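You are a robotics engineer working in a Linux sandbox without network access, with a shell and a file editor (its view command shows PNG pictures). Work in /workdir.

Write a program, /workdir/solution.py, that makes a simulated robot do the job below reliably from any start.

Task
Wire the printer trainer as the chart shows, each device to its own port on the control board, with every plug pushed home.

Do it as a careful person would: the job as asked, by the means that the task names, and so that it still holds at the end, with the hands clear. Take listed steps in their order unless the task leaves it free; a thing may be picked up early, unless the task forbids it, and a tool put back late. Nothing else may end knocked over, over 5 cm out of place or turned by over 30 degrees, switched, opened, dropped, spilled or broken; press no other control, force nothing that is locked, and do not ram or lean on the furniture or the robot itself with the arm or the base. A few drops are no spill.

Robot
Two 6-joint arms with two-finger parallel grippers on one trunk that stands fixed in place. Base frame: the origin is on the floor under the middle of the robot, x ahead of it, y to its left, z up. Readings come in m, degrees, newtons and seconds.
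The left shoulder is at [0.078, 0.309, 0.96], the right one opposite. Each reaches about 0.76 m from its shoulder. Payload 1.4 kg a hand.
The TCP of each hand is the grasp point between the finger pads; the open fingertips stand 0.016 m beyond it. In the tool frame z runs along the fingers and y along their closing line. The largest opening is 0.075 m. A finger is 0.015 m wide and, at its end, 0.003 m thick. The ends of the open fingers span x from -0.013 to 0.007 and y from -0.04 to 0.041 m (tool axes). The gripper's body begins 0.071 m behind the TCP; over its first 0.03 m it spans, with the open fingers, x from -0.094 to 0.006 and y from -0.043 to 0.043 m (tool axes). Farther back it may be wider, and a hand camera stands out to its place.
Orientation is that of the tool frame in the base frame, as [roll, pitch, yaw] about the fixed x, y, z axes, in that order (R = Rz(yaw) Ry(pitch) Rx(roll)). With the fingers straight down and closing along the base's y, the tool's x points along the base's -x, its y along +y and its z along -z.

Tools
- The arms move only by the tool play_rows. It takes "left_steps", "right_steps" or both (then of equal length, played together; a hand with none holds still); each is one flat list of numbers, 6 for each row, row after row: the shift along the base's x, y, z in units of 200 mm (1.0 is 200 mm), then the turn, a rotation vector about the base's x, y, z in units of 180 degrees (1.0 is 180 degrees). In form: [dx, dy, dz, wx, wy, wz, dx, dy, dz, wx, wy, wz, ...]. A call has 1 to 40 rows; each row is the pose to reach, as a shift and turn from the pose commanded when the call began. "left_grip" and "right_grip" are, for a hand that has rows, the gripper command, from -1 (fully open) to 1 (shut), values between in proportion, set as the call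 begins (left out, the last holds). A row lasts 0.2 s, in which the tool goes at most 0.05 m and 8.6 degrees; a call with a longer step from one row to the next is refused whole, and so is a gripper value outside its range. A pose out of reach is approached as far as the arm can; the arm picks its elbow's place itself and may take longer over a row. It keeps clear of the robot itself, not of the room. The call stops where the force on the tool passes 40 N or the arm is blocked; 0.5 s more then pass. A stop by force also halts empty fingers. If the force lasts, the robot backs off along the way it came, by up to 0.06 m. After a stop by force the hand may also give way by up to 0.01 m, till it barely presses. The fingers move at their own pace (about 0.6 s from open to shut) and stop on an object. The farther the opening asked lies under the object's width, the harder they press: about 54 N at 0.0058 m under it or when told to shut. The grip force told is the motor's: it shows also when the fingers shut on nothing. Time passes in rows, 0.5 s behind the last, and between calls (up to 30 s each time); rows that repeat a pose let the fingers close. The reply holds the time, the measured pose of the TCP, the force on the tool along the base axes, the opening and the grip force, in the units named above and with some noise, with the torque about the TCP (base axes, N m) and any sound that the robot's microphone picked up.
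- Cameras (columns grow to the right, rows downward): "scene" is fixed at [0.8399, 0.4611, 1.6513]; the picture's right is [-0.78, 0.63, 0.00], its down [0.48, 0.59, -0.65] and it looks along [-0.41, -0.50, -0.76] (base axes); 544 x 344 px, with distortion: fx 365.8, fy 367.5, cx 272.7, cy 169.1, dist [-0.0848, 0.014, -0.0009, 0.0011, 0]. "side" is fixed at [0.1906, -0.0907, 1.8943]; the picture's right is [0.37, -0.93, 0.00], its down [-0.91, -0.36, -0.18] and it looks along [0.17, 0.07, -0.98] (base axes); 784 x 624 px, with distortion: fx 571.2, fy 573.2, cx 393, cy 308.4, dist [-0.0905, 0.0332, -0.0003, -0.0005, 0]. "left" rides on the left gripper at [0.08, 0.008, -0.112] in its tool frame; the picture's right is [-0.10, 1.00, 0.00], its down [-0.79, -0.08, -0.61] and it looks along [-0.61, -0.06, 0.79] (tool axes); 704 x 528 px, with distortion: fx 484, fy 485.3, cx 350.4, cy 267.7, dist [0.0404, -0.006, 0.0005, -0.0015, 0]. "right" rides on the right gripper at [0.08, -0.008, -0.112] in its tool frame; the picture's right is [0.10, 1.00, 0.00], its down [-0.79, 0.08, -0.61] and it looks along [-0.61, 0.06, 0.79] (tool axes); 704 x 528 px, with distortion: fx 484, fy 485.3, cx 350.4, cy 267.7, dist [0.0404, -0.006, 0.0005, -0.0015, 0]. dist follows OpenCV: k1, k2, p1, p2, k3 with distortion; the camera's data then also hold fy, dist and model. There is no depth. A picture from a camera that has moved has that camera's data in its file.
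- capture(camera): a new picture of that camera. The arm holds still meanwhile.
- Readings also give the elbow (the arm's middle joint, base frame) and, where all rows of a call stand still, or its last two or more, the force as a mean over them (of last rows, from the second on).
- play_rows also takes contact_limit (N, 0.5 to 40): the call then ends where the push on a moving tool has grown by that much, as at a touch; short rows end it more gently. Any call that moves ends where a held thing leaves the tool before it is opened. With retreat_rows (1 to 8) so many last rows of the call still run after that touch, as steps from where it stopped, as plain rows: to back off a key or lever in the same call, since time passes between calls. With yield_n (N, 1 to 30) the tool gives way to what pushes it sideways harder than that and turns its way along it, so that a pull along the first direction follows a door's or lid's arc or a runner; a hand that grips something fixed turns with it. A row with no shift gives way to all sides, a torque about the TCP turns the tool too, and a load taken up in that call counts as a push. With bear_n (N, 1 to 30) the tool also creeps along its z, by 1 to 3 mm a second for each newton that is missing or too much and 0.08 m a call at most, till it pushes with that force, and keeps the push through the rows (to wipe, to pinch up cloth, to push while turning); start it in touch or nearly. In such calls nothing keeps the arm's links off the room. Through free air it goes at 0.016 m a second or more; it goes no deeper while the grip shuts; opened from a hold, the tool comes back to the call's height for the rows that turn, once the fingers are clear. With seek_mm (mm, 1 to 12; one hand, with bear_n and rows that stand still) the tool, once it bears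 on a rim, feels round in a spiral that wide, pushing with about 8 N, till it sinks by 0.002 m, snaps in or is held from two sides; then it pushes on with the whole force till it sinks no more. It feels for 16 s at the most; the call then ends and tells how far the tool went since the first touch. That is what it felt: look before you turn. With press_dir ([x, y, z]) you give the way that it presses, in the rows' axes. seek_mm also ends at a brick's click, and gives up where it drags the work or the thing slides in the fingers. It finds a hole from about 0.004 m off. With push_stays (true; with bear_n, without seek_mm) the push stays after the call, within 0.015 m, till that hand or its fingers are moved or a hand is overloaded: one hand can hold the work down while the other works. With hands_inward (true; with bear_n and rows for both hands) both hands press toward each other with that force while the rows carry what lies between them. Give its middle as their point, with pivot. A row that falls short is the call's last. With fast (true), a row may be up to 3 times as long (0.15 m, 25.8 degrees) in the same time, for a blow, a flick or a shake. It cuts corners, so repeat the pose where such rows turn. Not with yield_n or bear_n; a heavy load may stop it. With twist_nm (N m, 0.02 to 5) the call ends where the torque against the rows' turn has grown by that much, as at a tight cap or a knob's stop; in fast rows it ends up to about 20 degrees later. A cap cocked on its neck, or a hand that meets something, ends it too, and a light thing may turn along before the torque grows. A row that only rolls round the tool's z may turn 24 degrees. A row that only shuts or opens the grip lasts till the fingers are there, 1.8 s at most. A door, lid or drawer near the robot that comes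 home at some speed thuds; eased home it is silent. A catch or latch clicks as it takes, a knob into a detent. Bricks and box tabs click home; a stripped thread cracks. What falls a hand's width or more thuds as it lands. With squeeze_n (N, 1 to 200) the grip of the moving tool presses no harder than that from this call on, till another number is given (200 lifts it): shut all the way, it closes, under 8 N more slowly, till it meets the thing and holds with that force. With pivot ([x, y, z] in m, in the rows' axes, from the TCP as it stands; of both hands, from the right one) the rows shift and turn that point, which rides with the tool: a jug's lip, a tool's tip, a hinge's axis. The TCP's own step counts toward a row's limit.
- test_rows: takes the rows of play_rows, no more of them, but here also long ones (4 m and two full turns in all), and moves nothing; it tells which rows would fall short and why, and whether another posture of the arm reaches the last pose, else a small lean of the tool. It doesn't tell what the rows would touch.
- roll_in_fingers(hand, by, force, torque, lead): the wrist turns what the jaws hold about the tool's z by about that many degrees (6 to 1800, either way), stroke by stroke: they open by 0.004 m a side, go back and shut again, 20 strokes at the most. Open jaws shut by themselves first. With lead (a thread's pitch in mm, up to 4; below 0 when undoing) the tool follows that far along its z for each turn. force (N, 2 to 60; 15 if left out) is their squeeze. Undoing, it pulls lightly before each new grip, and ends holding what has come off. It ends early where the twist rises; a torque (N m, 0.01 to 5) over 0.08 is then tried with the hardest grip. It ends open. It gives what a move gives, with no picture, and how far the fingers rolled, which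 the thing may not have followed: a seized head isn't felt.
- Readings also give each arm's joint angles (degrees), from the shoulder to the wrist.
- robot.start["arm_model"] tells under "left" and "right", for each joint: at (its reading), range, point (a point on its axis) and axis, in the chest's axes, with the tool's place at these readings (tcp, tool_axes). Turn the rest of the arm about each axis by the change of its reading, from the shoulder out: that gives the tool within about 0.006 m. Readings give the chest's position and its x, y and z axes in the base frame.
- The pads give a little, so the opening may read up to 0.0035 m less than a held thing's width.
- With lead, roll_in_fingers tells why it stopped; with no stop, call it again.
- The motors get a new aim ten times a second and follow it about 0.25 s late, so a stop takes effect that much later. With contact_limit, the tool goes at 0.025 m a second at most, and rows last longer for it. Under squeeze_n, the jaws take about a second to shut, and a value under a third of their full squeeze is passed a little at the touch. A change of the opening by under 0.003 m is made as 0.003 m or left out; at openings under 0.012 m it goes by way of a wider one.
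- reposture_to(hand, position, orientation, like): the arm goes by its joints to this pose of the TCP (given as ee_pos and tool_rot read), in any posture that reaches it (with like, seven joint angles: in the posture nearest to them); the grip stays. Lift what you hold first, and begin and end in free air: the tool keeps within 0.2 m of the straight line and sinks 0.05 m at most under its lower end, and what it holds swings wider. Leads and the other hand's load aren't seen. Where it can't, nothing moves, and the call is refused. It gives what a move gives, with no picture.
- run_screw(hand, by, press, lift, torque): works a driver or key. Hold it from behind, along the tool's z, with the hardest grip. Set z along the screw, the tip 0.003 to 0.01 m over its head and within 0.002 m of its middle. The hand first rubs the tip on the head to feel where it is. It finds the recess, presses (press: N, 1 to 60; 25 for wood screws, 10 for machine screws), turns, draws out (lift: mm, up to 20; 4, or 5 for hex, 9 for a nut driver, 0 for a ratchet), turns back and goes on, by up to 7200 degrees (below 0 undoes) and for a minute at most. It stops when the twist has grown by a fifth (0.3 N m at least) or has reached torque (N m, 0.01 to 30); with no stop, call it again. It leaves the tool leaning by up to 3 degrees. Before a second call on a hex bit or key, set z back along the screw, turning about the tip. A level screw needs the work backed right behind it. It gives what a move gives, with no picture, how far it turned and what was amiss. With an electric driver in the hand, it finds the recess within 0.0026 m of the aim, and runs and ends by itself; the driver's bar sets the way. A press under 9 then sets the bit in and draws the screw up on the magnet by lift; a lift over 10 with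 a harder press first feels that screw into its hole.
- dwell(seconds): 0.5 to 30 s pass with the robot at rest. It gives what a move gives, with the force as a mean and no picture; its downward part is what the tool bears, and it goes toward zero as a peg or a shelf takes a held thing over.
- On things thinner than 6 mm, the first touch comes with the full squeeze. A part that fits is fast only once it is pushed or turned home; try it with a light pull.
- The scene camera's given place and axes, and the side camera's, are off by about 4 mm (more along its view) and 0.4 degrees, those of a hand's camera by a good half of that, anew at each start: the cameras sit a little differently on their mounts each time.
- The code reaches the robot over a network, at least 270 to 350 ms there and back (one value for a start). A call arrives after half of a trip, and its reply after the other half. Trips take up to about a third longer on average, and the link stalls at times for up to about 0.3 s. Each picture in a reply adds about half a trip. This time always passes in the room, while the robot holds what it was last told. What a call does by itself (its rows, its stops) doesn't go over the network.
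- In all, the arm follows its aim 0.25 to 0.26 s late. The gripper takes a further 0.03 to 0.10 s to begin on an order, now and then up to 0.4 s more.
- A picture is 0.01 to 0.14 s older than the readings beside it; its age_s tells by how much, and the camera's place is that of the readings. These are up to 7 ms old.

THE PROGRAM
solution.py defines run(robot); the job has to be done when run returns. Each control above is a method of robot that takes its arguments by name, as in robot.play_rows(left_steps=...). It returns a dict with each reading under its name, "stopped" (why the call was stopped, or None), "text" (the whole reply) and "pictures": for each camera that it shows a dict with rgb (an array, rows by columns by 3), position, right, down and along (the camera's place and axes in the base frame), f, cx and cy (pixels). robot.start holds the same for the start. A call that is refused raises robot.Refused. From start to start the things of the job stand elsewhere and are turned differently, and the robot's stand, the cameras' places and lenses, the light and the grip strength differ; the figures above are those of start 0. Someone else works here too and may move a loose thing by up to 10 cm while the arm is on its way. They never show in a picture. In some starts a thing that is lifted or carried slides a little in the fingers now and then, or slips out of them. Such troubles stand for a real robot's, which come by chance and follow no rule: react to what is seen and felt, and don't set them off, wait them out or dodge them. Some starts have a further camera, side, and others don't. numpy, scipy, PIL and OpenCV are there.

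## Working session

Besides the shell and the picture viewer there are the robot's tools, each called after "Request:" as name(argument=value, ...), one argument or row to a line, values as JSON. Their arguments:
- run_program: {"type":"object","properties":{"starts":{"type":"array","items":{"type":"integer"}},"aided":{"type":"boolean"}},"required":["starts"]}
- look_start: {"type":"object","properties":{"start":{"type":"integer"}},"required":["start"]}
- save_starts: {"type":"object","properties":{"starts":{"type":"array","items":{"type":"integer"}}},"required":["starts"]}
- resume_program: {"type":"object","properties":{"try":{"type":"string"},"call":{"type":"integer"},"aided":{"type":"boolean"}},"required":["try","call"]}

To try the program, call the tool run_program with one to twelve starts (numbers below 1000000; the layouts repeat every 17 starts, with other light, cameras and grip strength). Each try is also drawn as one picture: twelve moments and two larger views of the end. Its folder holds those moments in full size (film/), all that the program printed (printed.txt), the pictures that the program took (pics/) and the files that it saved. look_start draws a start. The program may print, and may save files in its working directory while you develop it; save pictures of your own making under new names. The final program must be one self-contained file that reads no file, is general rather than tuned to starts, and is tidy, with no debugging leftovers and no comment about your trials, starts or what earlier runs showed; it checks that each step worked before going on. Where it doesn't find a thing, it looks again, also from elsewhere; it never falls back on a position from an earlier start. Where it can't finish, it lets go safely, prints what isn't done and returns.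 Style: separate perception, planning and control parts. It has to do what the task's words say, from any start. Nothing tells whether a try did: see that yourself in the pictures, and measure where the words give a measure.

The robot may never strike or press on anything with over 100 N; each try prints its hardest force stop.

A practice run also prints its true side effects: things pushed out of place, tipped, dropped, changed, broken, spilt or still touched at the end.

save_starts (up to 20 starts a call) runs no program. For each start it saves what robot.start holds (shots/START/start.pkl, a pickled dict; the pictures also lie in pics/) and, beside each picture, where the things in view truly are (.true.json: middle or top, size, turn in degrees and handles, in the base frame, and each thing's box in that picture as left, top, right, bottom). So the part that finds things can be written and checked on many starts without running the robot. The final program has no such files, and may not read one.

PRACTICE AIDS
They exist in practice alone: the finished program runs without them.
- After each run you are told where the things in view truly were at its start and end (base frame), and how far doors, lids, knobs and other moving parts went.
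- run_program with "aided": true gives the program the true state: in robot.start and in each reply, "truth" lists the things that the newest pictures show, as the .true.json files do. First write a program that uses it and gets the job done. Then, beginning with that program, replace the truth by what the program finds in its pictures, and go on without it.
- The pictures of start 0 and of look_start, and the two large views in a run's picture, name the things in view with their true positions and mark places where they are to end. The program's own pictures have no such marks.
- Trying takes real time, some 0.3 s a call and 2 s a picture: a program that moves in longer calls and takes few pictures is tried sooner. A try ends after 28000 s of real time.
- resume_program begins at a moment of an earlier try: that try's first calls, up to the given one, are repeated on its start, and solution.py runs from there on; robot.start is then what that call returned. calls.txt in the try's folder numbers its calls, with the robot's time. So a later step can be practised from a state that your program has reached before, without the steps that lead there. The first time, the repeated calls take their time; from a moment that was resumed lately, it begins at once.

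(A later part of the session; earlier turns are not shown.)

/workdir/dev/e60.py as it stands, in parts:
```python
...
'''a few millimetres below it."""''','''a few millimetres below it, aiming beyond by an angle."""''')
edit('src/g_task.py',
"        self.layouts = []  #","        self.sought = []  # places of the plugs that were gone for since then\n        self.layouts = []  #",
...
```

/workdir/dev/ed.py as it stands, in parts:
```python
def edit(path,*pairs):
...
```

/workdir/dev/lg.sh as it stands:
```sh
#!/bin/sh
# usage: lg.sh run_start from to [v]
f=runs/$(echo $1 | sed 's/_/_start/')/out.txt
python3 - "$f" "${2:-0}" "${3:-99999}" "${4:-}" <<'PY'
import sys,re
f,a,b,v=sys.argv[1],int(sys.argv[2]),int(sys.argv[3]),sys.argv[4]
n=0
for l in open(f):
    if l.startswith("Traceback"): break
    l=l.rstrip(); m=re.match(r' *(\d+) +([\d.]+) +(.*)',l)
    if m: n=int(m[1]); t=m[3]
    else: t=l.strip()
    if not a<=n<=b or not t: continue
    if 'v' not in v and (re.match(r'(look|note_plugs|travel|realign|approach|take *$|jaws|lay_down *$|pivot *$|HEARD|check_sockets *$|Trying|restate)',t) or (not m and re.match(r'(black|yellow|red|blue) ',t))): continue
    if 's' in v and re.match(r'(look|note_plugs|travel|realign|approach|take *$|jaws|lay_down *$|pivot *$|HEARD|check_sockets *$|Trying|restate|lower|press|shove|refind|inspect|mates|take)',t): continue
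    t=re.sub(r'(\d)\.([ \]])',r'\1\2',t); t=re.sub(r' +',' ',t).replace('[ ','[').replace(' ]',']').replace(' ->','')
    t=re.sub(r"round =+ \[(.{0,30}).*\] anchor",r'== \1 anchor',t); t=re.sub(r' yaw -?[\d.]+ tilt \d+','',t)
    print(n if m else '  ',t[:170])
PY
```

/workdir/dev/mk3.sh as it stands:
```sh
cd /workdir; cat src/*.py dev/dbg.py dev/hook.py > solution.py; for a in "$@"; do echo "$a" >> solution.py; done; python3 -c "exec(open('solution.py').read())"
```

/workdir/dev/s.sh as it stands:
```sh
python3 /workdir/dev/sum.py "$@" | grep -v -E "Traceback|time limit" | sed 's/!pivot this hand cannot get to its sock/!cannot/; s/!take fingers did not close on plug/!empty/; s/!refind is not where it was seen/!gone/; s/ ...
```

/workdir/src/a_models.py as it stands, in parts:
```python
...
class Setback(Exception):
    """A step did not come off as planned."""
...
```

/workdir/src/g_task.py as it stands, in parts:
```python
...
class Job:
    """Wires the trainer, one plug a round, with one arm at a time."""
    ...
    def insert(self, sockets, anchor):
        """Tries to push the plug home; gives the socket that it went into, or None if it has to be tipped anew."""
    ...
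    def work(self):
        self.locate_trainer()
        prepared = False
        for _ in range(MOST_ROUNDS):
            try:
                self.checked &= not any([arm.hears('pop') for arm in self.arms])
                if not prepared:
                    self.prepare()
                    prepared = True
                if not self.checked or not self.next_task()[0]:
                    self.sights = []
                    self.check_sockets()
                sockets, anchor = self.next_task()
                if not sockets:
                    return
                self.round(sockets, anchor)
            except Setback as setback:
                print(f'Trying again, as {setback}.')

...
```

```bash
cd /workdir && grep -h "end, cpu" runs/038_start*/out.txt runs/037_start*/out.txt runs/036_start*/out.txt; cat >> dev/hook.py <<'E'
_round=Job.round
def _round2(j,*a):
    try: return _round(j,*a)
    except (Setback,RuntimeError): raise
    except Exception: print('BUG',traceback.format_exc()); STACK.clear(); raise Setback('bug')
Job.round=_round2
E
python3 - <<'E'
import sys; sys.path.insert(0,'dev')
from ed import edit
edit('src/g_task.py',"""            except Setback as setback:
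                print(f'Trying again""","""            except (Setback, self.robot.Refused) as setback:
                print(f'Trying again""")
E
cat src/c_plugs.py | sed -n 350,470p
```

```text
2145 4764.0  end, cpu 421 real 6599 mem 376
1774 4213.6  end, cpu 438 real 5927 mem 388
2003 4844.1            end, cpu 694 real 7201 mem 379
1095 2411.7  end, cpu 178 real 3673 mem 422
1973 4995.2            end, cpu 710 real 7211 mem 491
2063 5372.0          end, cpu 877 real 7204 mem 379
2334 5236.6            end, cpu 418 real 7201 mem 409
2228 4941.5        end, cpu 489 real 7201 mem 418
1449 3193.2  end, cpu 262 real 5114 mem 408
2274 5235.9        end, cpu 513 real 7201 mem 425
1852 4186.7  end, cpu 373 real 5915 mem 408
1335 3000.7  end, cpu 253 real 4418 mem 378
 212  515.8          end, cpu 52 real 604 mem 421
 197  506.0              end, cpu 48 real 601 mem 420
1470 3200.1  end, cpu 200 real 3963 mem 325
1509 3334.4            end, cpu 195 real 4305 mem 327
1543 3609.1      end, cpu 309 real 4301 mem 314
1495 3232.4        end, cpu 192 real 4302 mem 324
1450 3258.9        end, cpu 213 real 4303 mem 327
1403 3094.1  end, cpu 245 real 4257 mem 322
1547 3308.8          end, cpu 191 real 4301 mem 330
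1506 3295.4          end, cpu 179 real 4305 mem 316


def resting_places(relief, low, high, height):
    """Points between two corners of the table, up to a height over what is below them."""
    step = 4 * MM
    low, high = np.maximum(low[:2], TABLE[0, :2]), np.minimum(high[:2], TABLE[1, :2])
    ground, heights = grid(np.arange(low[0], high[0], step), np.arange(low[1], high[1], step), [0]), np.arange(6 * MM, 0.1, step)
    ground = ground[within(ground, PLATE) | (relief.clearance(ground) > -1 * MM)]
    below, above = np.nonzero((heights + relief.clearance(ground)[:, None] > 4 * MM)
                              & (heights + relief.clearance(ground, 20 * MM)[:, None] < height))
    return ground[below] + np.outer(heights[above], UP)


class HeldPicture:
    """The picture of a held plug, squared up to the fingers: its rows follow each other from tail to nose."""
    STEP, REACH = 0.2 * MM, np.array([40, 14]) * MM
    ROUNDING, CHAMFER, MARGIN = 1.1 * MM, 1.4 * MM, 1.2 * MM

    def __init__(self, view, white):
        self.eye = carry(inv(view.tool), [view.pose[:3, 3]])[0]
        self.ray = unit((PINCH - self.eye) * [1, 0, 1])
        self.axes = np.array([np.cross([0, 1, 0], self.ray), [0, 1, 0]])
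        rows, columns = (np.arange(-reach, reach, self.STEP) for reach in self.REACH)
        pixels = view.project(carry(view.tool, PINCH + grid(rows, columns) @ self.axes)).reshape(len(rows), -1, 2)
        image = np.log(sample((view.rgb / white).astype(np.float32), pixels) + np.float32(0.06))
        down = np.gradient(cv2.GaussianBlur(image, (0, 0), 3, sigmaY=1.2), axis=0)
        aside = np.gradient(cv2.GaussianBlur(image, (0, 0), 1.2, sigmaY=6), axis=1)
        self.edge, self.side, self.rise = (np.log1p(100 * step) / 3 for step in (
            norm(down, axis=-1), norm(aside, axis=-1), np.maximum(down.max(-1), 0)))
        self.unrest = np.cumsum(self.edge - 0.15, 0) / 50
        self.pale = ramp(blurred(image.min(-1), 2), -1.2, -0.6)

    def score(self, hold, frames):
        """Log likelihood of the plug's poses in the tool frame: edges where it has them, even faces between."""
        halves = [box(hold.colour)[1, :2][::-1 if hold.sideways else 1] for box in (body_box, nose_box)]
        (deep, wide), (thick, slim) = halves
        r, c, m = self.ROUNDING, self.CHAMFER, self.MARGIN
        # Seen from the side: the corners of the body and of the nose's end, the near ones first, and the nose's root.
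        profile = np.r_[grid([deep - r, r - deep], [0], [-r, r - BODY_LENGTH]),
                        grid([thick - c, c - thick], [0], [NOSE_LENGTH - c]), [[thick, 0, 0]]]
        local = np.swapaxes(carry(frames @ pose(turn=about(2, -np.pi / 2 * hold.sideways)), profile) - self.eye, 0, 1)
        scale = (PINCH - self.eye) @ self.ray / (local @ self.ray)
        rows, middles = local @ self.axes[0] * scale, local[..., 1] * scale + self.eye[1]

        def at(image, row, corner, offsets):
            columns = middles[corner, :, None] + scale[corner, :, None] * offsets
            places = np.stack([columns, row[:, None] + 0 * columns], -1)
            return sample(image, (places + self.REACH[::-1]) / self.STEP).mean(1)

        def unrest(upper, lower, *where):
            return (at(self.unrest, upper - m, *where) - at(self.unrest, lower + m, *where)) * (upper - lower > 2 * m)

        both, rim = np.array([-1, 1]), 0.8 * MM
        spine, shoulders = both * (slim - 2 * MM), both * (wide + max(slim, 3.6 * MM)) / 2
        tip, root = np.maximum(rows[4], rows[5]) + c, np.maximum(rows[0] + rim, rows[6])
        front, rear = np.maximum(rows[0], rows[2]) + rim, np.minimum(rows[1], rows[3]) - rim
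        brow, heel = rows[0] + 0.8 * rim, rows[1] - 0.8 * rim
        edges = (6 * at(self.edge, tip, 4, spine) + 10 * at(self.rise, root, 0, spine)
                 + 8 * at(self.edge, front, 0, shoulders) + 6 * at(self.edge, rear, 3, shoulders)
                 + 5.5 * at(self.edge, heel, 1, spine) + 4 * at(self.side, (tip + root) / 2, 6, both * slim)
                 + 7.5 * ramp(heel - rear, 1 * MM, 2.5 * MM) * (at(self.edge, heel, 1, shoulders) - 0.74)
                 + 8 * ramp(front - brow, 1 * MM, 2.5 * MM) * (at(self.edge, brow, 0, np.r_[spine, shoulders]) - 0.33))
        uneven = (4.7 * unrest(brow, heel, 0, np.r_[spine, shoulders]) + 4.3 * unrest(front, brow, 2, shoulders)
                  + 13 * unrest(heel, rear, 3, shoulders) + 7.4 * unrest(tip, root, 6, spine))
        return edges - uneven + 2 * at(self.pale, (tip + root) / 2, 6, spine) - 10.5 * at(self.pale, rear + m, 3, shoulders)


HOLD_SPREADS = np.array([[1.5 * MM, 0.7 * MM, 3 * DEG], [5 * MM, 1.5 * MM, 28 * DEG]])  # if it has stayed, or slid


def fit_hold(hold, sight, floor=None):
    """How a plug sits in the fingers, given how it last did; also the quality of the fit.

    A picture tells little of its distance, which is gauged by the height of a floor that the nose stands on.
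    The hold stays gauged unless the plug has slid.
    """
    picture, tool = HeldPicture(sight.view, sight.white), sight.view.tool
    nose = corners(*nose_box(hold.colour))

    def steps(changes):
        """Steps for changes across the picture, aside and in angle; also how far they go along the line of sight."""
        flat, depth = np.c_[changes[:, :2] @ picture.axes, changes[:, 2]], np.zeros(len(changes))
        if floor is not None:
            lowest = carry(tool @ hold.frame(flat), nose)[..., 2].min(1)
            depth = (floor - 0.4 * MM - lowest) / (tool[2, :3] @ picture.ray)
        middles = hold.middles(flat) - picture.eye
        flat[:, :3] += middles * (depth / (middles @ picture.ray))[:, None]
        return flat, depth

    def score(changes):
        moves, depth = steps(changes)
        stayed, slid = (-0.5 * ((changes / spread) ** 2).sum(1) for spread in HOLD_SPREADS)
        prior = np.logaddexp(stayed + 3 * hold.gauged, slid) - 0.5 * (depth / (7 * MM)) ** 2
        return picture.score(hold, hold.frame(moves)) + prior

    seeds = grid(np.arange(-16, 16.1, 0.4) * MM, np.array([-1, 0, 1]) * MM - hold.middle[1],
                 np.arange(-9, 115, 3) * DEG - hold.angle)
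    scores, fits = score(seeds), []
    for _ in range(4):
        start = seeds[scores.argmax()]
        fits.append(climb(score, [0.4 * MM, 0.5 * MM, 2 * DEG], 5, 80, start))
        scores[abs(seeds[:, 2] - start[2]) < 8 * DEG] = -99
    found = hold.moved(steps(max(fits, key=lambda fit: fit[1])[0][None])[0][0])
    found.gauged = floor is not None or hold.gauged and norm(found.tip() - hold.tip()) < 3 * MM
    return found, picture.score(found, found.frame()[None])[0]


SEATED_STEPS = grid([0], [0], np.arange(-2, 8.1, 0.5) * MM, np.arange(-6, 7, 3) * DEG, np.arange(-8, 9, 4) * DEG, [0])


def fit_seated(socket, sights):
    """How well the pictures show a plug in a socket (below 0: it is empty), and how far that stands proud of home."""
    frames, middle = nudged(seated(socket), SEATED_STEPS), plug_middle(seated(socket))
    showing = [sight.unbiased for sight in showing_best(sights, middle)]
    if not showing:
        return 0.1, 0.0
    prior = -0.004 * (norm(SEATED_STEPS[:, 3:], axis=1) / (3.5 * DEG)) ** 2
    qualities, outlines = (MODELS[socket.colour].score(frames, showing, middle, edges) / len(showing) + prior for edges in (1, 4))
    return qualities.max(), SEATED_STEPS[outlines.argmax(), 2]
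```

```bash
cd /workdir && sh dev/mk3.sh LIMIT=480 DIAG=False && cp -r src data/src_039
```

```text
(no output)
```

Request:
run_program(
  starts=[53,56],
  aided=true,
)

```text
start 53: the program ran to its end; ended at 517 s after 220 calls; force stops 1, the hardest at 40 N; side effects: lead x a is still touched; lead x a does not stay where it was left; picture: runs/039_start53/film.png
truly, at the start (base frame, m): black lead middle [0.286, 0.133, 0.743]; black plug middle [0.261, 0.038, 0.746], turned 178.0 degrees; black plug middle [0.301, 0.036, 0.746], turned 178.0 degrees; black lead middle [0.303, -0.628, 0.744]; black plug middle [0.293, -0.53, 0.746], turned -7.0 degrees; black plug middle [0.333, -0.533, 0.746], turned -7.0 degrees; black lead middle [0.387, 0.15, 0.744]; black plug middle [0.346, 0.06, 0.746], turned 166.0 degrees; black plug middle [0.382, 0.051, 0.746], turned 168.0 degrees; black lead middle [0.292, -0.573, 0.743]; black plug middle [0.274, -0.476, 0.746], turned -1.0 degrees; black plug middle [0.313, -0.477, 0.746], turned -1.0 degrees; yellow lead middle [0.433, 0.14, 0.744]; yellow plug middle [0.43, 0.04, 0.746], turned -172.0 degrees; yellow plug middle [0.469, 0.049, 0.746], turned -171.0 degrees; blue lead middle [0.463, -0.626, 0.743]
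truly, at the end (base frame, m): black lead middle [0.446, -0.061, 0.801]; black plug middle [0.482, -0.024, 0.806], turned 96.0 degrees; black plug middle [0.354, -0.12, 0.784], turned 180.0 degrees; black lead middle [0.303, -0.628, 0.744]; black plug middle [0.293, -0.53, 0.746], turned -7.0 degrees; black plug middle [0.333, -0.533, 0.746], turned -7.0 degrees; black lead middle [0.387, 0.15, 0.744]; black plug middle [0.346, 0.06, 0.746], turned 166.0 degrees; black plug middle [0.382, 0.051, 0.746], turned 168.0 degrees; black lead middle [0.292, -0.573, 0.743]; black plug middle [0.274, -0.476, 0.746], turned -1.0 degrees; black plug middle [0.313, -0.477, 0.746], turned -1.0 degrees; yellow lead middle [0.433, 0.14, 0.744]; yellow plug middle [0.43, 0.04, 0.746], turned -172.0 degrees; yellow plug middle [0.469, 0.049, 0.746], turned -171.0 degrees; blue lead middle [0.463, -0.626, 0.743]

start 56: the program ran to its end; ended at 430 s after 173 calls; force stops 0; side effects: none; picture: runs/039_start56/film.png
truly, at the start (base frame, m): black lead middle [0.362, 0.26, 0.743]; black plug middle [0.347, 0.162, 0.746], turned -176.0 degrees; black plug middle [0.387, 0.165, 0.746], turned -176.0 degrees; black lead middle [0.418, -0.485, 0.744]; black plug middle [0.371, -0.398, 0.746], turned 19.0 degrees; black plug middle [0.404, -0.386, 0.746], turned 15.0 degrees; black lead middle [0.393, 0.183, 0.744]; black plug middle [0.394, 0.085, 0.746], turned -167.0 degrees; black plug middle [0.433, 0.092, 0.746], turned -167.0 degrees; black lead middle [0.467, -0.477, 0.744]; black plug middle [0.472, -0.375, 0.746], turned -10.0 degrees; black plug middle [0.509, -0.391, 0.746], turned -10.0 degrees; yellow lead middle [0.488, 0.172, 0.743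]; yellow plug middle [0.516, 0.078, 0.746], turned -152.0 degrees; yellow plug middle [0.552, 0.097, 0.746], turned -152.0 degrees; blue lead middle [0.573, -0.483, 0.743]
truly, at the end (base frame, m): black lead middle [0.505, -0.079, 0.786]; black plug middle [0.454, -0.02, 0.784], turned 1.0 degrees; black plug middle [0.533, -0.085, 0.778], turned -180.0 degrees; black lead middle [0.418, -0.485, 0.744]; black plug middle [0.371, -0.398, 0.746], turned 19.0 degrees; black plug middle [0.404, -0.386, 0.746], turned 15.0 degrees; black lead middle [0.429, 0.177, 0.744]; black plug middle [0.397, 0.083, 0.746], turned 176.0 degrees; black plug middle [0.439, 0.079, 0.746], turned 172.0 degrees; black lead middle [0.467, -0.477, 0.744]; black plug middle [0.472, -0.375, 0.746], turned -10.0 degrees; black plug middle [0.509, -0.391, 0.746], turned -10.0 degrees; yellow lead middle [0.488, 0.173, 0.743]; yellow plug middle [0.516, 0.078, 0.746], turned -152.0 degrees; yellow plug middle [0.552, 0.097, 0.746], turned -152.0 degrees; blue lead middle [0.573, -0.483, 0.743]
```

```bash
cd /workdir; sh dev/s.sh 039; grep -c BUG runs/039*/out.txt; grep -E "enter|lay_out|check_socket " runs/039_start5*/out.txt | cut -c1-220
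```

```text
## 039_start53
 chk0
36 pX+ v2 R[-108 278 8] c3 t70 Pl77>17 g12 LO62 e e STOP =pX
137 XM v2 R[-165 100 10] c6 t65 Pl69> STOP lay
173 XM v2 R[-102 216 10] c5 t74 P !sit lay
202 XM v2 R[-69 260 11] c7 t69s P
220 517 end, cpu 59 real 481 mem 420
## 039_start56
 chk0
36 pX+ v2 L[-163 304 6] c6 t73 Pl76>11 g11 LO74 ef =pX
95 XM v2 R[-179 62 10] c5 t54 Pl43>48 P g43l44>32 g33 e =XM
166 pY+ v3 L[-113 224 7] c6 t63
173 429 end, cpu 61 real 486 mem 422
runs/039_start53/out.txt:0
runs/039_start56/out.txt:0
runs/039_start53/out.txt:  80  231.1      lay_out -> [-175.   62.    7.] [91.  6. -8.] bend 1 
runs/039_start53/out.txt:  85  237.7      enter port X
runs/039_start53/out.txt:  92  252.5      enter -> port X True [ 0.2 -3.4 -1. ]  slid 5 [-1.2 -1.1]
runs/039_start53/out.txt: 114  288.6      enter port X
runs/039_start53/out.txt: 122  305.5      enter -> port X True [ 0.9  0.2 -0.8]  slid 6 [ 2.  -1.4]
runs/039_start53/out.txt: 137  329.6      check_socket -> port X 0.74/0.5 filled [err [-0.1  0.   0.2] yaw 180.0 tilt 0]
runs/039_start56/out.txt:  79  231.7      lay_out -> [-175.   74.    7.] [-89. -29.   8.] bend -1 
runs/039_start56/out.txt:  84  238.1      enter port X
runs/039_start56/out.txt:  89  249.4      enter -> port X True [ 0.5 -0.9 -2.1]  slid 5 [-0.5 -0.6] FLIP
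runs/039_start56/out.txt:  95  258.1      check_socket -> port X 0.77/-0.5 filled [err [-0.1 -0.   0.2] yaw 2.0 tilt 0]
runs/039_start56/out.txt: 155  385.5      enter X MOTOR
runs/039_start56/out.txt: 160  396.9      enter -> X MOTOR True [ 1.1  2.5 -3.6]  slid 5 [2.2 0.2]
runs/039_start56/out.txt: 166  405.9      check_socket -> X MOTOR 0.84/0.5 filled [err [-0.1 -0.   0.3] yaw -180.0 tilt 3]
```

```bash
cd /workdir && sh dev/lg.sh 039_53 137 221 | cut -c1-200; sh dev/lg.sh 039_56 105 150 | cut -c1-200
```

```text
137 check_socket port X 0.74/0.5 filled [err [-0.1 0 0.2]]
137 == 'X MOTOR' anchor port X
142 mates ([6.0], [0])
142 search 2 views 1 found
142 choose_move right [-165 100 10] cost 6.3 [72 15 0] hold [1.8 0 11.8] 65.7 open 33
145 refind black [-166 100 10] [-120 9 21] q0.70/ [err [0.1 0.5 -1.3]]
148 refind black [-166 100 10] [-120 9 21] q0.68/ [err [0.2 1.3 -1.3]]
151 lower off [-0.2 2 -0.4] F [-0.8 -2.1 1.9]
155 inspect hold [5.6 -0.8 13.3] 70.2 q37.89 tip [-172.5 81.5 38] gap 19.0 [err [0.1 1.6 -3.5]]
155 take gap 19.0
159 inspect hold [5.3 -0.9 13.4] 69.3 q37.98 tip [-121.4 211.2 8.3] gap 19.0 [err [-0.6 4.1 -1.2]]
160 shove 3.0 off [0.8 6.1 1.3] [91 -25 -0] F [2.1 8.7 -2.4]
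161 feel 6.6 wall [-121 200 6] 90
   >> stopped in row 8 (right hand): the held thing left the tool; the commanded pose is now the measured one []
163 !! shove the right arm was stopped
167 shove 0.0 off [0.8 1.5 9.9] [-20 21 0] F [0.7 -0.1 4.5]
167 sink 11 True
173 lay_down black [-94 200 30] [160 -0 0] q0.00/ [no truth]
173 == 'X MOTOR' anchor port X
178 mates ([6.0, -9.2, -9.0], [0])
178 search 2 views 1 found
178 choose_move right [-102 216 10] cost 5.3 [-18 5 -15] hold [1.7 0 16.9] 74.0 open 41
181 refind black [-102 216 10] [162 11 14] q0.79/ [err [1 0.2 -1.1]]
184 refind black [-102 216 10] [162 11 14] q0.75/ [err [0.9 -0.3 -1.1]]
186 lower off [-1.1 0.2 1.2] F [-1.4 -2.1 2.2]
190 inspect hold [1.7 -1.7 17] 73.8 G q40.55 tip [-122.8 215.4 37.2] gap 16.5 [err [1.3 -0.2 -0.7]]
190 take gap 16.5
194 !! inspect the plug does not sit well in the fingers
196 shove 0.0 off [0.5 2 4.7] [-40 16 1] F [0.1 0 2.6]
196 sink 11 False
202 lay_down black [-52 243 9] [140 -0 -0] q0.00/ [err [17.9 -16 -2.1]]
202 == 'X MOTOR' anchor port X
207 mates ([6.0, -6.1, -6.4], [0])
207 search 2 views 1 found
207 choose_move right [-69 260 11] cost 6.8 [-2 5 30] hold [1.9 -0 13.7] 69.6 side open 26
210 refind black [-69 259 11] [166 11 43] q0.54/ [err [1.3 0.1 -0.1]]
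213 refind black [-71 259 11] [166 11 43] q0.48/ [err [-0.7 -0.1 -0.1]]
215 lower off [-1.2 1.8 -0.8] F [-2.8 -1 1.8]
219 inspect hold [9 -0.1 17.9] 72.1 side q40.90 tip [-96.3 270.1 43.3] gap 11.0 [err [-1.7 -1.7 2.9]]
219 take gap 11.0
107 refind black [-179 63 10] [135 20 2] q0.37/ [err [0.6 0.7 1]]
110 lower off [-1.5 -0.3 -2] F [-2.4 -1.4 2.1]
114 inspect hold [0 0.5 10.4] 55.3 G q45.87 tip [-192.8 72.8 31] gap 16.1 [err [1.3 -0.1 -2.9]]
114 take gap 16.1
118 inspect hold [-1.4 0.9 11.6] 43.1 q43.21 tip [-109.2 165.9 18.6] gap 16.1 [err [-0.4 4.8 -2.7]]
119 shove 3.0 off [-4.2 0.6 -7.4] [90 -0 0] F [6.7 10.5 -2.2]
120 feel 0.4 wall [-111 150 17] 90
122 shove 2.2 off [-4.1 1.7 -9.6] [90 -1 0] F [5.6 8.8 -2.9]
123 shove 2.5 off [-4.2 -16.3 -2.3] [90 5 1] F [-7 -7.6 0]
123 swivel goal 21 hold [-6.9 0.9 15] -3.9
126 inspect hold [-0.7 0.6 11.2] 48.3 q47.37 tip [-114.9 137.2 35.3] gap 16.1 [err [0.3 1.6 -1.9]]
130 shove 0.0 off [0.1 0.2 14.8] [90 6 2] F [-0.8 -1.7 6.9]
130 sink 20 True
132 inspect hold [1.1 0.4 8.4] 43.5 G q42.68 tip [-162.3 132.9 2.1] gap 16.1 [err [0.2 0.6 1.8]]
132 gauge hold [1.1 0.4 8.4] 43.5 G
136 inspect hold [1.4 0.6 8.5] 44.3 G q44.19 tip [-144.7 185.7 7.9] gap 16.1 [err [0.5 0.1 2]]
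137 shove 3.0 off [0.6 4.8 4.3] [165 -2 -1] F [-5.8 -2.8 0.7]
138 feel -0.7 wall [-135 186 5] 180
140 shove 2.2 off [-2.4 3.6 -0.1] [165 -2 -0] F [-3.5 -0.1 -3.3]
141 shove 2.7 off [-2.7 3.3 -3.3] [165 -2 -0] F [-4.3 -1.2 -4]
142 shove 3.3 off [0.7 2.3 -3.7] [165 -1 -0] F [2.9 5.5 -1.3]
142 swivel goal 21 hold [0.3 0.6 11.6] 24.3
145 inspect hold [-1.8 0.6 8.6] 32.2 q44.77 tip [-146.4 186.5 9.5] gap 16.1 [err [1.6 0.2 3.9]]
149 shove 0.0 off [0.4 1.6 17.6] [165 -1 1] F [-4.1 -4.5 10.4]
149 sink 22 True
```

```bash
cd /workdir && sh dev/mk3.sh LIMIT=8400 DIAG=False && df -h . | tail -1
```

```text
/dev/vda        252G   12G   70G  14% /
```

Request:
run_program(
  starts=[68,69,70,71,72,73,74,75,76,77,78,79],
  aided=true,
)

```text
start 68: the program ran to its end; ended at 2962 s after 1308 calls; force stops 1, the hardest at 40 N; side effects: none; picture: runs/040_start68/film.png
truly, at the start (base frame, m): black lead middle [0.337, 0.077, 0.743]; black plug middle [0.322, -0.02, 0.746], turned -177.0 degrees; black plug middle [0.362, -0.018, 0.746], turned -177.0 degrees; black lead middle [0.347, -0.504, 0.743]; black plug middle [0.368, -0.407, 0.746], turned -23.0 degrees; black plug middle [0.405, -0.423, 0.746], turned -23.0 degrees; black lead middle [0.469, 0.168, 0.743]; black plug middle [0.435, 0.076, 0.746], turned 171.0 degrees; black plug middle [0.474, 0.069, 0.746], turned 171.0 degrees; black lead middle [0.491, -0.567, 0.744]; black plug middle [0.472, -0.47, 0.746], turned 0.0 degrees; black plug middle [0.512, -0.47, 0.746], turned 0.0 degrees; yellow lead middle [0.568, 0.162, 0.743]; yellow plug middle [0.515, 0.079, 0.746], turned 159.0 degrees; yellow plug middle [0.552, 0.065, 0.746], turned 159.0 degrees; blue lead middle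 [0.535, -0.504, 0.743]
truly, at the end (base frame, m): black lead middle [0.535, -0.159, 0.805]; black plug middle [0.454, -0.19, 0.784], turned 2.0 degrees; black plug middle [0.533, -0.19, 0.778], turned 180.0 degrees; black lead middle [0.535, -0.189, 0.816]; black plug middle [0.454, -0.11, 0.784], turned 179.0 degrees; black plug middle [0.533, -0.3, 0.778], turned -179.0 degrees; black lead middle [0.528, -0.077, 0.778]; black plug middle [0.454, -0.07, 0.784], turned 180.0 degrees; black plug middle [0.533, -0.135, 0.778], turned -179.0 degrees; black lead middle [0.523, -0.061, 0.797]; black plug middle [0.454, -0.15, 0.784], turned 178.0 degrees; black plug middle [0.532, -0.025, 0.778], turned -180.0 degrees; yellow lead middle [0.523, -0.273, 0.793]; yellow plug middle [0.454, -0.23, 0.784], turned -179.0 degrees; yellow plug middle [0.533, -0.355, 0.778], turned 179.0 degrees; blue lead middle [0.472, -0.154, 0.815]

start 69: the program ran to its end; ended at 5401 s after 2313 calls; force stops 1, the hardest at 40 N; side effects: none; picture: runs/040_start69/film.png
truly, at the start (base frame, m): black lead middle [0.338, 0.299, 0.743]; black plug middle [0.32, 0.202, 0.746], turned -179.0 degrees; black plug middle [0.36, 0.203, 0.746], turned -179.0 degrees; black lead middle [0.392, -0.315, 0.744]; black plug middle [0.334, -0.232, 0.746], turned 24.0 degrees; black plug middle [0.371, -0.22, 0.746], turned 25.0 degrees; black lead middle [0.475, 0.341, 0.743]; black plug middle [0.439, 0.249, 0.746], turned 171.0 degrees; black plug middle [0.479, 0.243, 0.746], turned 171.0 degrees; black lead middle [0.461, -0.313, 0.744]; black plug middle [0.465, -0.214, 0.746], turned -13.0 degrees; black plug middle [0.504, -0.223, 0.746], turned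 -14.0 degrees; yellow lead middle [0.545, 0.345, 0.743]; yellow plug middle [0.518, 0.251, 0.746], turned 176.0 degrees; yellow plug middle [0.558, 0.248, 0.746], turned 176.0 degrees; blue lead middle [0.543, -0.365, 0.743]
truly, at the end (base frame, m): black lead middle [0.521, 0.01, 0.782]; black plug middle [0.454, 0.09, 0.784], turned 2.0 degrees; black plug middle [0.533, -0.1, 0.778], turned 179.0 degrees; black lead middle [0.482, 0.112, 0.791]; black plug middle [0.533, 0.175, 0.778], turned 179.0 degrees; black plug middle [0.453, 0.05, 0.785], turned 0.0 degrees; black lead middle [0.448, 0.121, 0.778]; black plug middle [0.451, 0.13, 0.786], turned 0.0 degrees; black plug middle [0.532, 0.065, 0.778], turned -2.0 degrees; black lead middle [0.493, 0.072, 0.79]; black plug middle [0.454, 0.009, 0.784], turned -180.0 degrees; black plug middle [0.533, 0.01, 0.779], turned 179.0 degrees; yellow lead middle [0.499, -0.098, 0.788]; yellow plug middle [0.454, -0.03, 0.784], turned 2.0 degrees; yellow plug middle [0.533, -0.155, 0.778], turned 179.0 degrees; blue lead middle [0.465, 0.019, 0.798]

start 70: the program ran to its end; ended at 3692 s after 1649 calls; force stops 0; side effects: none; picture: runs/040_start70/film.png
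truly, at the start (base frame, m): black lead middle [0.286, 0.133, 0.743]; black plug middle [0.261, 0.038, 0.746], turned 178.0 degrees; black plug middle [0.301, 0.036, 0.746], turned 178.0 degrees; black lead middle [0.303, -0.628, 0.744]; black plug middle [0.293, -0.53, 0.746], turned -7.0 degrees; black plug middle [0.333, -0.533, 0.746], turned -7.0 degrees; black lead middle [0.387, 0.15, 0.744]; black plug middle [0.346, 0.06, 0.746], turned 166.0 degrees; black plug middle [0.382, 0.051, 0.746], turned 168.0 degrees; black lead middle [0.292, -0.573, 0.743]; black plug middle [0.274, -0.476, 0.746], turned -1.0 degrees; black plug middle [0.313, -0.477, 0.746], turned -1.0 degrees; yellow lead middle [0.433, 0.14, 0.744]; yellow plug middle [0.43, 0.04, 0.746], turned -172.0 degrees; yellow plug middle [0.469, 0.049, 0.746], turned -171.0 degrees; blue lead middle [0.463, -0.626, 0.743]
truly, at the end (base frame, m): black lead middle [0.403, -0.255, 0.788]; black plug middle [0.433, -0.35, 0.778], turned 1.0 degrees; black plug middle [0.354, -0.16, 0.784], turned 178.0 degrees; black lead middle [0.439, -0.156, 0.815]; black plug middle [0.433, -0.076, 0.778], turned -179.0 degrees; black plug middle [0.354, -0.2, 0.784], turned 178.0 degrees; black lead middle [0.428, -0.114, 0.781]; black plug middle [0.433, -0.185, 0.778], turned -180.0 degrees; black plug middle [0.353, -0.12, 0.784], turned 179.0 degrees; black lead middle [0.419, -0.223, 0.804]; black plug middle [0.433, -0.24, 0.778], turned 179.0 degrees; black plug middle [0.353, -0.24, 0.784], turned 1.0 degrees; yellow lead middle [0.433, -0.328, 0.786]; yellow plug middle [0.354, -0.28, 0.785], turned -2.0 degrees; yellow plug middle [0.434, -0.404, 0.778], turned 180.0 degrees; blue lead middle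 [0.4, -0.237, 0.808]

start 71: the program ran to its end; ended at 3514 s after 1497 calls; force stops 0; side effects: none; picture: runs/040_start71/film.png
truly, at the start (base frame, m): black lead middle [0.325, 0.096, 0.745]; black plug middle [0.244, 0.041, 0.746], turned 139.0 degrees; black plug middle [0.274, 0.01, 0.746], turned 140.0 degrees; black lead middle [0.381, -0.656, 0.743]; black plug middle [0.356, -0.561, 0.746], turned 3.0 degrees; black plug middle [0.392, -0.558, 0.746], turned 5.0 degrees; black lead middle [0.352, 0.151, 0.744]; black plug middle [0.347, 0.054, 0.746], turned -169.0 degrees; black plug middle [0.389, 0.058, 0.747], turned -168.0 degrees; black lead middle [0.317, -0.562, 0.743]; black plug middle [0.323, -0.463, 0.746], turned -15.0 degrees; black plug middle [0.362, -0.474, 0.746], turned -15.0 degrees; yellow lead middle [0.431, 0.086, 0.743]; yellow plug middle [0.423, -0.013, 0.746], turned -173.0 degrees; yellow plug middle [0.463, -0.007, 0.746], turned -173.0 degrees; blue lead middle [0.51, -0.604, 0.743]
truly, at the end (base frame, m): black lead middle [0.425, -0.116, 0.79]; black plug middle [0.433, -0.185, 0.778], turned -180.0 degrees; black plug middle [0.354, -0.12, 0.784], turned 178.0 degrees; black lead middle [0.394, -0.272, 0.799]; black plug middle [0.354, -0.16, 0.784], turned 178.0 degrees; black plug middle [0.433, -0.35, 0.778], turned 180.0 degrees; black lead middle [0.367, -0.12, 0.797]; black plug middle [0.433, -0.075, 0.778], turned 178.0 degrees; black plug middle [0.354, -0.201, 0.784], turned 1.0 degrees; black lead middle [0.363, -0.25, 0.786]; black plug middle [0.354, -0.24, 0.784], turned -180.0 degrees; black plug middle [0.433, -0.24, 0.778], turned 179.0 degrees; yellow lead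 middle [0.437, -0.335, 0.798]; yellow plug middle [0.354, -0.28, 0.784], turned 2.0 degrees; yellow plug middle [0.433, -0.405, 0.778], turned 1.0 degrees; blue lead middle [0.401, -0.208, 0.79]

start 72: the program ran to its end; ended at 2459 s after 1119 calls; force stops 3, the hardest at 40 N; side effects: none; picture: runs/040_start72/film.png
truly, at the start (base frame, m): black lead middle [0.287, 0.069, 0.743]; black plug middle [0.297, -0.029, 0.746], turned -162.0 degrees; black plug middle [0.336, -0.016, 0.746], turned -162.0 degrees; black lead middle [0.404, -0.57, 0.743]; black plug middle [0.345, -0.491, 0.746], turned 25.0 degrees; black plug middle [0.381, -0.474, 0.746], turned 25.0 degrees; black lead middle [0.36, 0.148, 0.743]; black plug middle [0.367, 0.05, 0.746], turned -164.0 degrees; black plug middle [0.406, 0.06, 0.746], turned -164.0 degrees; black lead middle [0.472, -0.567, 0.743]; black plug middle [0.435, -0.475, 0.746], turned 10.0 degrees; black plug middle [0.474, -0.468, 0.746], turned 10.0 degrees; yellow lead middle [0.454, 0.145, 0.743]; yellow plug middle [0.471, 0.048, 0.746], turned -158.0 degrees; yellow plug middle [0.508, 0.063, 0.746], turned -158.0 degrees; blue lead middle [0.557, -0.557, 0.743]
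truly, at the end (base frame, m): black lead middle [0.489, -0.16, 0.795]; black plug middle [0.482, -0.186, 0.778], turned -180.0 degrees; black plug middle [0.404, -0.12, 0.784], turned 178.0 degrees; black lead middle [0.455, -0.118, 0.798]; black plug middle [0.483, -0.075, 0.778], turned 180.0 degrees; black plug middle [0.404, -0.2, 0.784], turned 1.0 degrees; black lead middle [0.474, -0.253, 0.799]; black plug middle [0.405, -0.16, 0.784], turned 178.0 degrees; black plug middle [0.483, -0.35, 0.778], turned -180.0 degrees; black lead middle [0.476, -0.271, 0.795]; black plug middle [0.482, -0.24, 0.778], turned 179.0 degrees; black plug middle [0.404, -0.24, 0.784], turned 0.0 degrees; yellow lead middle [0.485, -0.321, 0.793]; yellow plug middle [0.404, -0.28, 0.784], turned -180.0 degrees; yellow plug middle [0.483, -0.405, 0.778], turned -180.0 degrees; blue lead middle [0.422, -0.208, 0.82]

start 73: the program ran to its end; ended at 3689 s after 1724 calls; force stops 0; side effects: none; picture: runs/040_start73/film.png
truly, at the start (base frame, m): black lead middle [0.362, 0.26, 0.743]; black plug middle [0.347, 0.162, 0.746], turned -176.0 degrees; black plug middle [0.387, 0.165, 0.746], turned -176.0 degrees; black lead middle [0.418, -0.485, 0.744]; black plug middle [0.371, -0.398, 0.746], turned 19.0 degrees; black plug middle [0.404, -0.386, 0.746], turned 15.0 degrees; black lead middle [0.393, 0.183, 0.744]; black plug middle [0.394, 0.085, 0.746], turned -167.0 degrees; black plug middle [0.433, 0.092, 0.746], turned -167.0 degrees; black lead middle [0.467, -0.477, 0.744]; black plug middle [0.472, -0.375, 0.746], turned -10.0 degrees; black plug middle [0.509, -0.391, 0.746], turned -10.0 degrees; yellow lead middle [0.488, 0.172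, 0.743]; yellow plug middle [0.516, 0.078, 0.746], turned -152.0 degrees; yellow plug middle [0.552, 0.097, 0.746], turned -152.0 degrees; blue lead middle [0.573, -0.483, 0.743]
truly, at the end (base frame, m): black lead middle [0.528, -0.15, 0.79]; black plug middle [0.533, -0.25, 0.778], turned 1.0 degrees; black plug middle [0.454, -0.06, 0.784], turned -180.0 degrees; black lead middle [0.52, -0.039, 0.794]; black plug middle [0.454, -0.1, 0.784], turned 179.0 degrees; black plug middle [0.533, 0.025, 0.778], turned 1.0 degrees; black lead middle [0.497, -0.091, 0.782]; black plug middle [0.454, -0.02, 0.784], turned 2.0 degrees; black plug middle [0.533, -0.085, 0.778], turned 179.0 degrees; black lead middle [0.478, -0.09, 0.818]; black plug middle [0.454, -0.14, 0.784], turned 179.0 degrees; black plug middle [0.533, -0.14, 0.778], turned 179.0 degrees; yellow lead middle [0.528, -0.218, 0.803]; yellow plug middle [0.454, -0.18, 0.784], turned -179.0 degrees; yellow plug middle [0.533, -0.305, 0.778], turned 178.0 degrees; blue lead middle [0.514, -0.119, 0.795]

start 74: the program ran to its end; ended at 3796 s after 1633 calls; force stops 0; side effects: none; picture: runs/040_start74/film.png
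truly, at the start (base frame, m): black lead middle [0.24, 0.237, 0.743]; black plug middle [0.251, 0.139, 0.746], turned -162.0 degrees; black plug middle [0.289, 0.152, 0.746], turned -162.0 degrees; black plug middle [0.318, -0.367, 0.746], turned -16.0 degrees; black lead middle [0.401, 0.3, 0.743]; black plug middle [0.343, 0.224, 0.746], turned 156.0 degrees; black plug middle [0.375, 0.203, 0.746], turned 156.0 degrees; black lead middle [0.403, -0.466, 0.743]; black plug middle [0.363, -0.375, 0.746], turned 13.0 degrees; black plug middle [0.402, -0.367, 0.746], turned 13.0 degrees; yellow lead middle [0.441, 0.315, 0.745]; yellow plug middle [0.455, 0.217, 0.746], turned -164.0 degrees; yellow plug middle [0.471, 0.226, 0.746], turned -173.0 degrees; blue lead middle [0.558, -0.472, 0.743]; blue plug middle [0.506, -0.388, 0.746], turned 20.0 degrees; blue plug middle [0.543, -0.374, 0.746], turned 20.0 degrees
truly, at the end (base frame, m): black lead middle [0.418, -0.107, 0.784]; black plug middle [0.353, -0.01, 0.784], turned 1.0 degrees; black plug middle [0.433, -0.2, 0.778], turned -178.0 degrees; black lead middle [0.404, -0.043, 0.801]; black plug middle [0.354, -0.09, 0.784], turned 180.0 degrees; black plug middle [0.433, -0.09, 0.778], turned -179.0 degrees; black lead middle [0.363, -0.025, 0.787]; black plug middle [0.355, 0.03, 0.784], turned 1.0 degrees; black plug middle [0.433, -0.035, 0.778], turned 2.0 degrees; black lead middle [0.432, -0.008, 0.803]; black plug middle [0.356, -0.051, 0.786], turned 180.0 degrees; black plug middle [0.433, 0.075, 0.778], turned 2.0 degrees; yellow lead middle [0.432, -0.16, 0.793]; yellow plug middle [0.433, -0.255, 0.778], turned -1.0 degrees; yellow plug middle [0.354, -0.129, 0.785], turned 0.0 degrees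; blue lead middle [0.387, -0.083, 0.805]

start 75: the program ran to its end; ended at 2653 s after 1147 calls; force stops 2, the hardest at 40 N; side effects: none; picture: runs/040_start75/film.png
truly, at the start (base frame, m): black lead middle [0.345, 0.255, 0.743]; black plug middle [0.34, 0.156, 0.746], turned -171.0 degrees; black plug middle [0.38, 0.162, 0.746], turned -171.0 degrees; black lead middle [0.415, -0.405, 0.743]; black plug middle [0.35, -0.33, 0.746], turned 29.0 degrees; black plug middle [0.385, -0.31, 0.746], turned 29.0 degrees; black lead middle [0.423, 0.307, 0.743]; black plug middle [0.424, 0.205, 0.746], turned -173.0 degrees; black plug middle [0.456, 0.219, 0.746], turned -172.0 degrees; black lead middle [0.501, -0.438, 0.744]; black plug middle [0.48, -0.336, 0.746], turned 2.0 degrees; black plug middle [0.523, -0.346, 0.746], turned 5.0 degrees; yellow lead middle [0.501, 0.289, 0.743]; yellow plug middle [0.509, 0.193, 0.746], turned -163.0 degrees; yellow plug middle [0.548, 0.201, 0.746], turned -163.0 degrees; blue lead middle [0.553, -0.465, 0.744]
truly, at the end (base frame, m): black lead middle [0.506, -0.096, 0.795]; black plug middle [0.532, -0.2, 0.778], turned 179.0 degrees; black plug middle [0.454, -0.01, 0.784], turned 1.0 degrees; black lead middle [0.488, -0.035, 0.794]; black plug middle [0.454, -0.09, 0.784], turned 179.0 degrees; black plug middle [0.533, -0.09, 0.778], turned 180.0 degrees; black lead middle [0.533, 0.023, 0.808]; black plug middle [0.454, 0.03, 0.784], turned 2.0 degrees; black plug middle [0.533, -0.035, 0.778], turned 178.0 degrees; black lead middle [0.535, -0.008, 0.81]; black plug middle [0.454, -0.05, 0.784], turned 179.0 degrees; black plug middle [0.533, 0.075, 0.778], turned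 2.0 degrees; yellow lead middle [0.469, -0.168, 0.787]; yellow plug middle [0.454, -0.13, 0.784], turned 179.0 degrees; yellow plug middle [0.533, -0.255, 0.778], turned 179.0 degrees; blue lead middle [0.483, -0.077, 0.815]

start 76: the program ran to its end; ended at 4362 s after 1899 calls; force stops 2, the hardest at 44 N; side effects: none; picture: runs/040_start76/film.png
truly, at the start (base frame, m): black lead middle [0.287, 0.216, 0.743]; black plug middle [0.267, 0.119, 0.746], turned -180.0 degrees; black plug middle [0.307, 0.119, 0.746], turned -180.0 degrees; black lead middle [0.229, -0.546, 0.743]; black plug middle [0.228, -0.447, 0.746], turned -11.0 degrees; black plug middle [0.267, -0.455, 0.746], turned -11.0 degrees; black lead middle [0.342, 0.125, 0.743]; black plug middle [0.316, 0.03, 0.746], turned 178.0 degrees; black plug middle [0.356, 0.029, 0.746], turned 178.0 degrees; black lead middle [0.428, -0.526, 0.743]; black plug middle [0.385, -0.437, 0.746], turned 14.0 degrees; black plug middle [0.424, -0.427, 0.746], turned 14.0 degrees; yellow lead middle [0.449, 0.139, 0.743]; yellow plug middle [0.398, 0.055, 0.746], turned 160.0 degrees; yellow plug middle [0.435, 0.041, 0.746], turned 160.0 degrees; blue lead middle [0.531, -0.566, 0.743]
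truly, at the end (base frame, m): black lead middle [0.433, -0.073, 0.806]; black plug middle [0.433, -0.135, 0.778], turned 2.0 degrees; black plug middle [0.355, -0.07, 0.784], turned 178.0 degrees; black lead middle [0.405, -0.201, 0.821]; black plug middle [0.354, -0.11, 0.784], turned 180.0 degrees; black plug middle [0.433, -0.3, 0.778], turned -179.0 degrees; black lead middle [0.423, -0.16, 0.803]; black plug middle [0.433, -0.19, 0.778], turned -2.0 degrees; black plug middle [0.353, -0.19, 0.784], turned 1.0 degrees; black lead middle [0.413, -0.072, 0.792]; black plug middle [0.354, -0.15, 0.784], turned 179.0 degrees; black plug middle [0.433, -0.025, 0.778], turned 0.0 degrees; yellow lead middle [0.358, -0.287, 0.787]; yellow plug middle [0.354, -0.23, 0.784], turned 179.0 degrees; yellow plug middle [0.433, -0.355, 0.778], turned -2.0 degrees; blue lead middle [0.372, -0.157, 0.823]

start 77: the program ran to its end; ended at 4418 s after 1900 calls; force stops 1, the hardest at 40 N; side effects: none; picture: runs/040_start77/film.png
truly, at the start (base frame, m): black lead middle [0.265, 0.123, 0.743]; black plug middle [0.25, 0.026, 0.746], turned -177.0 degrees; black plug middle [0.29, 0.028, 0.746], turned -177.0 degrees; black lead middle [0.237, -0.544, 0.743]; black plug middle [0.249, -0.445, 0.746], turned -19.0 degrees; black plug middle [0.287, -0.458, 0.746], turned -19.0 degrees; black lead middle [0.384, 0.143, 0.743]; black plug middle [0.343, 0.05, 0.746], turned 163.0 degrees; black plug middle [0.365, 0.054, 0.746], turned 152.0 degrees; black lead middle [0.403, -0.566, 0.743]; black plug middle [0.364, -0.475, 0.746], turned 11.0 degrees; black plug middle [0.403, -0.467, 0.746], turned 11.0 degrees; yellow lead middle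 [0.444, 0.108, 0.744]; yellow plug middle [0.426, 0.013, 0.746], turned -179.0 degrees; yellow plug middle [0.459, 0.01, 0.746], turned 179.0 degrees; blue lead middle [0.663, -0.543, 0.743]
truly, at the end (base frame, m): black lead middle [0.406, -0.228, 0.785]; black plug middle [0.433, -0.24, 0.778], turned 179.0 degrees; black plug middle [0.354, -0.24, 0.784], turned 2.0 degrees; black lead middle [0.423, -0.155, 0.785]; black plug middle [0.354, -0.2, 0.784], turned 1.0 degrees; black plug middle [0.433, -0.075, 0.778], turned 0.0 degrees; black lead middle [0.425, -0.149, 0.789]; black plug middle [0.433, -0.185, 0.778], turned -180.0 degrees; black plug middle [0.354, -0.12, 0.784], turned 180.0 degrees; black lead middle [0.423, -0.258, 0.794]; black plug middle [0.354, -0.16, 0.784], turned 179.0 degrees; black plug middle [0.433, -0.35, 0.778], turned 1.0 degrees; yellow lead middle [0.365, -0.344, 0.791]; yellow plug middle [0.433, -0.405, 0.778], turned -1.0 degrees; yellow plug middle [0.354, -0.28, 0.784], turned -179.0 degrees; blue lead middle [0.401, -0.24, 0.801]

start 78: the program ran to its end; ended at 2378 s after 1115 calls; force stops 1, the hardest at 40 N; side effects: none; picture: runs/040_start78/film.png
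truly, at the start (base frame, m): black lead middle [0.381, 0.106, 0.743]; black plug middle [0.347, 0.013, 0.746], turned 169.0 degrees; black plug middle [0.379, 0.009, 0.746], turned 169.0 degrees; black lead middle [0.318, -0.542, 0.743]; black plug middle [0.33, -0.444, 0.746], turned -18.0 degrees; black plug middle [0.368, -0.456, 0.746], turned -18.0 degrees; black lead middle [0.442, 0.086, 0.744]; black plug middle [0.438, -0.013, 0.746], turned -171.0 degrees; black plug middle [0.476, -0.006, 0.746], turned -170.0 degrees; black lead middle [0.449, -0.582, 0.743]; black plug middle [0.441, -0.484, 0.746], turned -7.0 degrees; black plug middle [0.481, -0.488, 0.746], turned -7.0 degrees; yellow lead middle [0.55, 0.106, 0.743]; yellow plug middle [0.517, 0.013, 0.746], turned 172.0 degrees; yellow plug middle [0.557, 0.007, 0.746], turned 172.0 degrees; blue lead middle [0.551, -0.568, 0.743]
truly, at the end (base frame, m): black lead middle [0.513, -0.113, 0.782]; black plug middle [0.533, -0.184, 0.778], turned -179.0 degrees; black plug middle [0.454, -0.12, 0.784], turned 179.0 degrees; black lead middle [0.534, -0.239, 0.805]; black plug middle [0.454, -0.16, 0.784], turned 179.0 degrees; black plug middle [0.533, -0.35, 0.778], turned -180.0 degrees; black lead middle [0.523, -0.122, 0.798]; black plug middle [0.454, -0.2, 0.784], turned 2.0 degrees; black plug middle [0.534, -0.076, 0.779], turned -179.0 degrees; black lead middle [0.498, -0.188, 0.805]; black plug middle [0.454, -0.24, 0.784], turned 179.0 degrees; black plug middle [0.533, -0.24, 0.778], turned 178.0 degrees; yellow lead middle [0.466, -0.348, 0.791]; yellow plug middle [0.533, -0.405, 0.778], turned -1.0 degrees; yellow plug middle [0.454, -0.28, 0.784], turned -179.0 degrees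; blue lead middle [0.475, -0.209, 0.825]

start 79: the program ran to its end; ended at 3328 s after 1486 calls; force stops 1, the hardest at 40 N; side effects: none; picture: runs/040_start79/film.png
truly, at the start (base frame, m): black lead middle [0.354, 0.249, 0.743]; black plug middle [0.3, 0.167, 0.746], turned 159.0 degrees; black plug middle [0.337, 0.152, 0.746], turned 159.0 degrees; black lead middle [0.297, -0.516, 0.743]; black plug middle [0.329, -0.422, 0.746], turned -30.0 degrees; black plug middle [0.363, -0.442, 0.746], turned -30.0 degrees; black lead middle [0.316, 0.173, 0.747]; black plug middle [0.325, 0.078, 0.746], turned -165.0 degrees; black plug middle [0.364, 0.088, 0.746], turned -165.0 degrees; black lead middle [0.392, -0.46, 0.743]; black plug middle [0.396, -0.36, 0.746], turned -17.0 degrees; black plug middle [0.434, -0.371, 0.746], turned -17.0 degrees; yellow lead middle [0.442, 0.202, 0.743]; yellow plug middle [0.461, 0.106, 0.746], turned -157.0 degrees; yellow plug middle [0.498, 0.121, 0.746], turned -157.0 degrees; blue lead middle [0.594, -0.443, 0.743]
truly, at the end (base frame, m): black lead middle [0.467, -0.17, 0.789]; black plug middle [0.404, -0.06, 0.784], turned 2.0 degrees; black plug middle [0.483, -0.25, 0.778], turned 0.0 degrees; black lead middle [0.473, -0.054, 0.799]; black plug middle [0.404, -0.1, 0.784], turned 178.0 degrees; black plug middle [0.483, 0.025, 0.778], turned 2.0 degrees; black lead middle [0.477, -0.072, 0.778]; black plug middle [0.403, -0.02, 0.784], turned 1.0 degrees; black plug middle [0.483, -0.085, 0.778], turned -1.0 degrees; black lead middle [0.444, -0.093, 0.793]; black plug middle [0.403, -0.14, 0.784], turned 178.0 degrees; black plug middle [0.483, -0.14, 0.778],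 turned 179.0 degrees; yellow lead middle [0.409, -0.227, 0.792]; yellow plug middle [0.404, -0.181, 0.784], turned 180.0 degrees; yellow plug middle [0.483, -0.305, 0.778], turned -2.0 degrees; blue lead middle [0.433, -0.136, 0.801]
```

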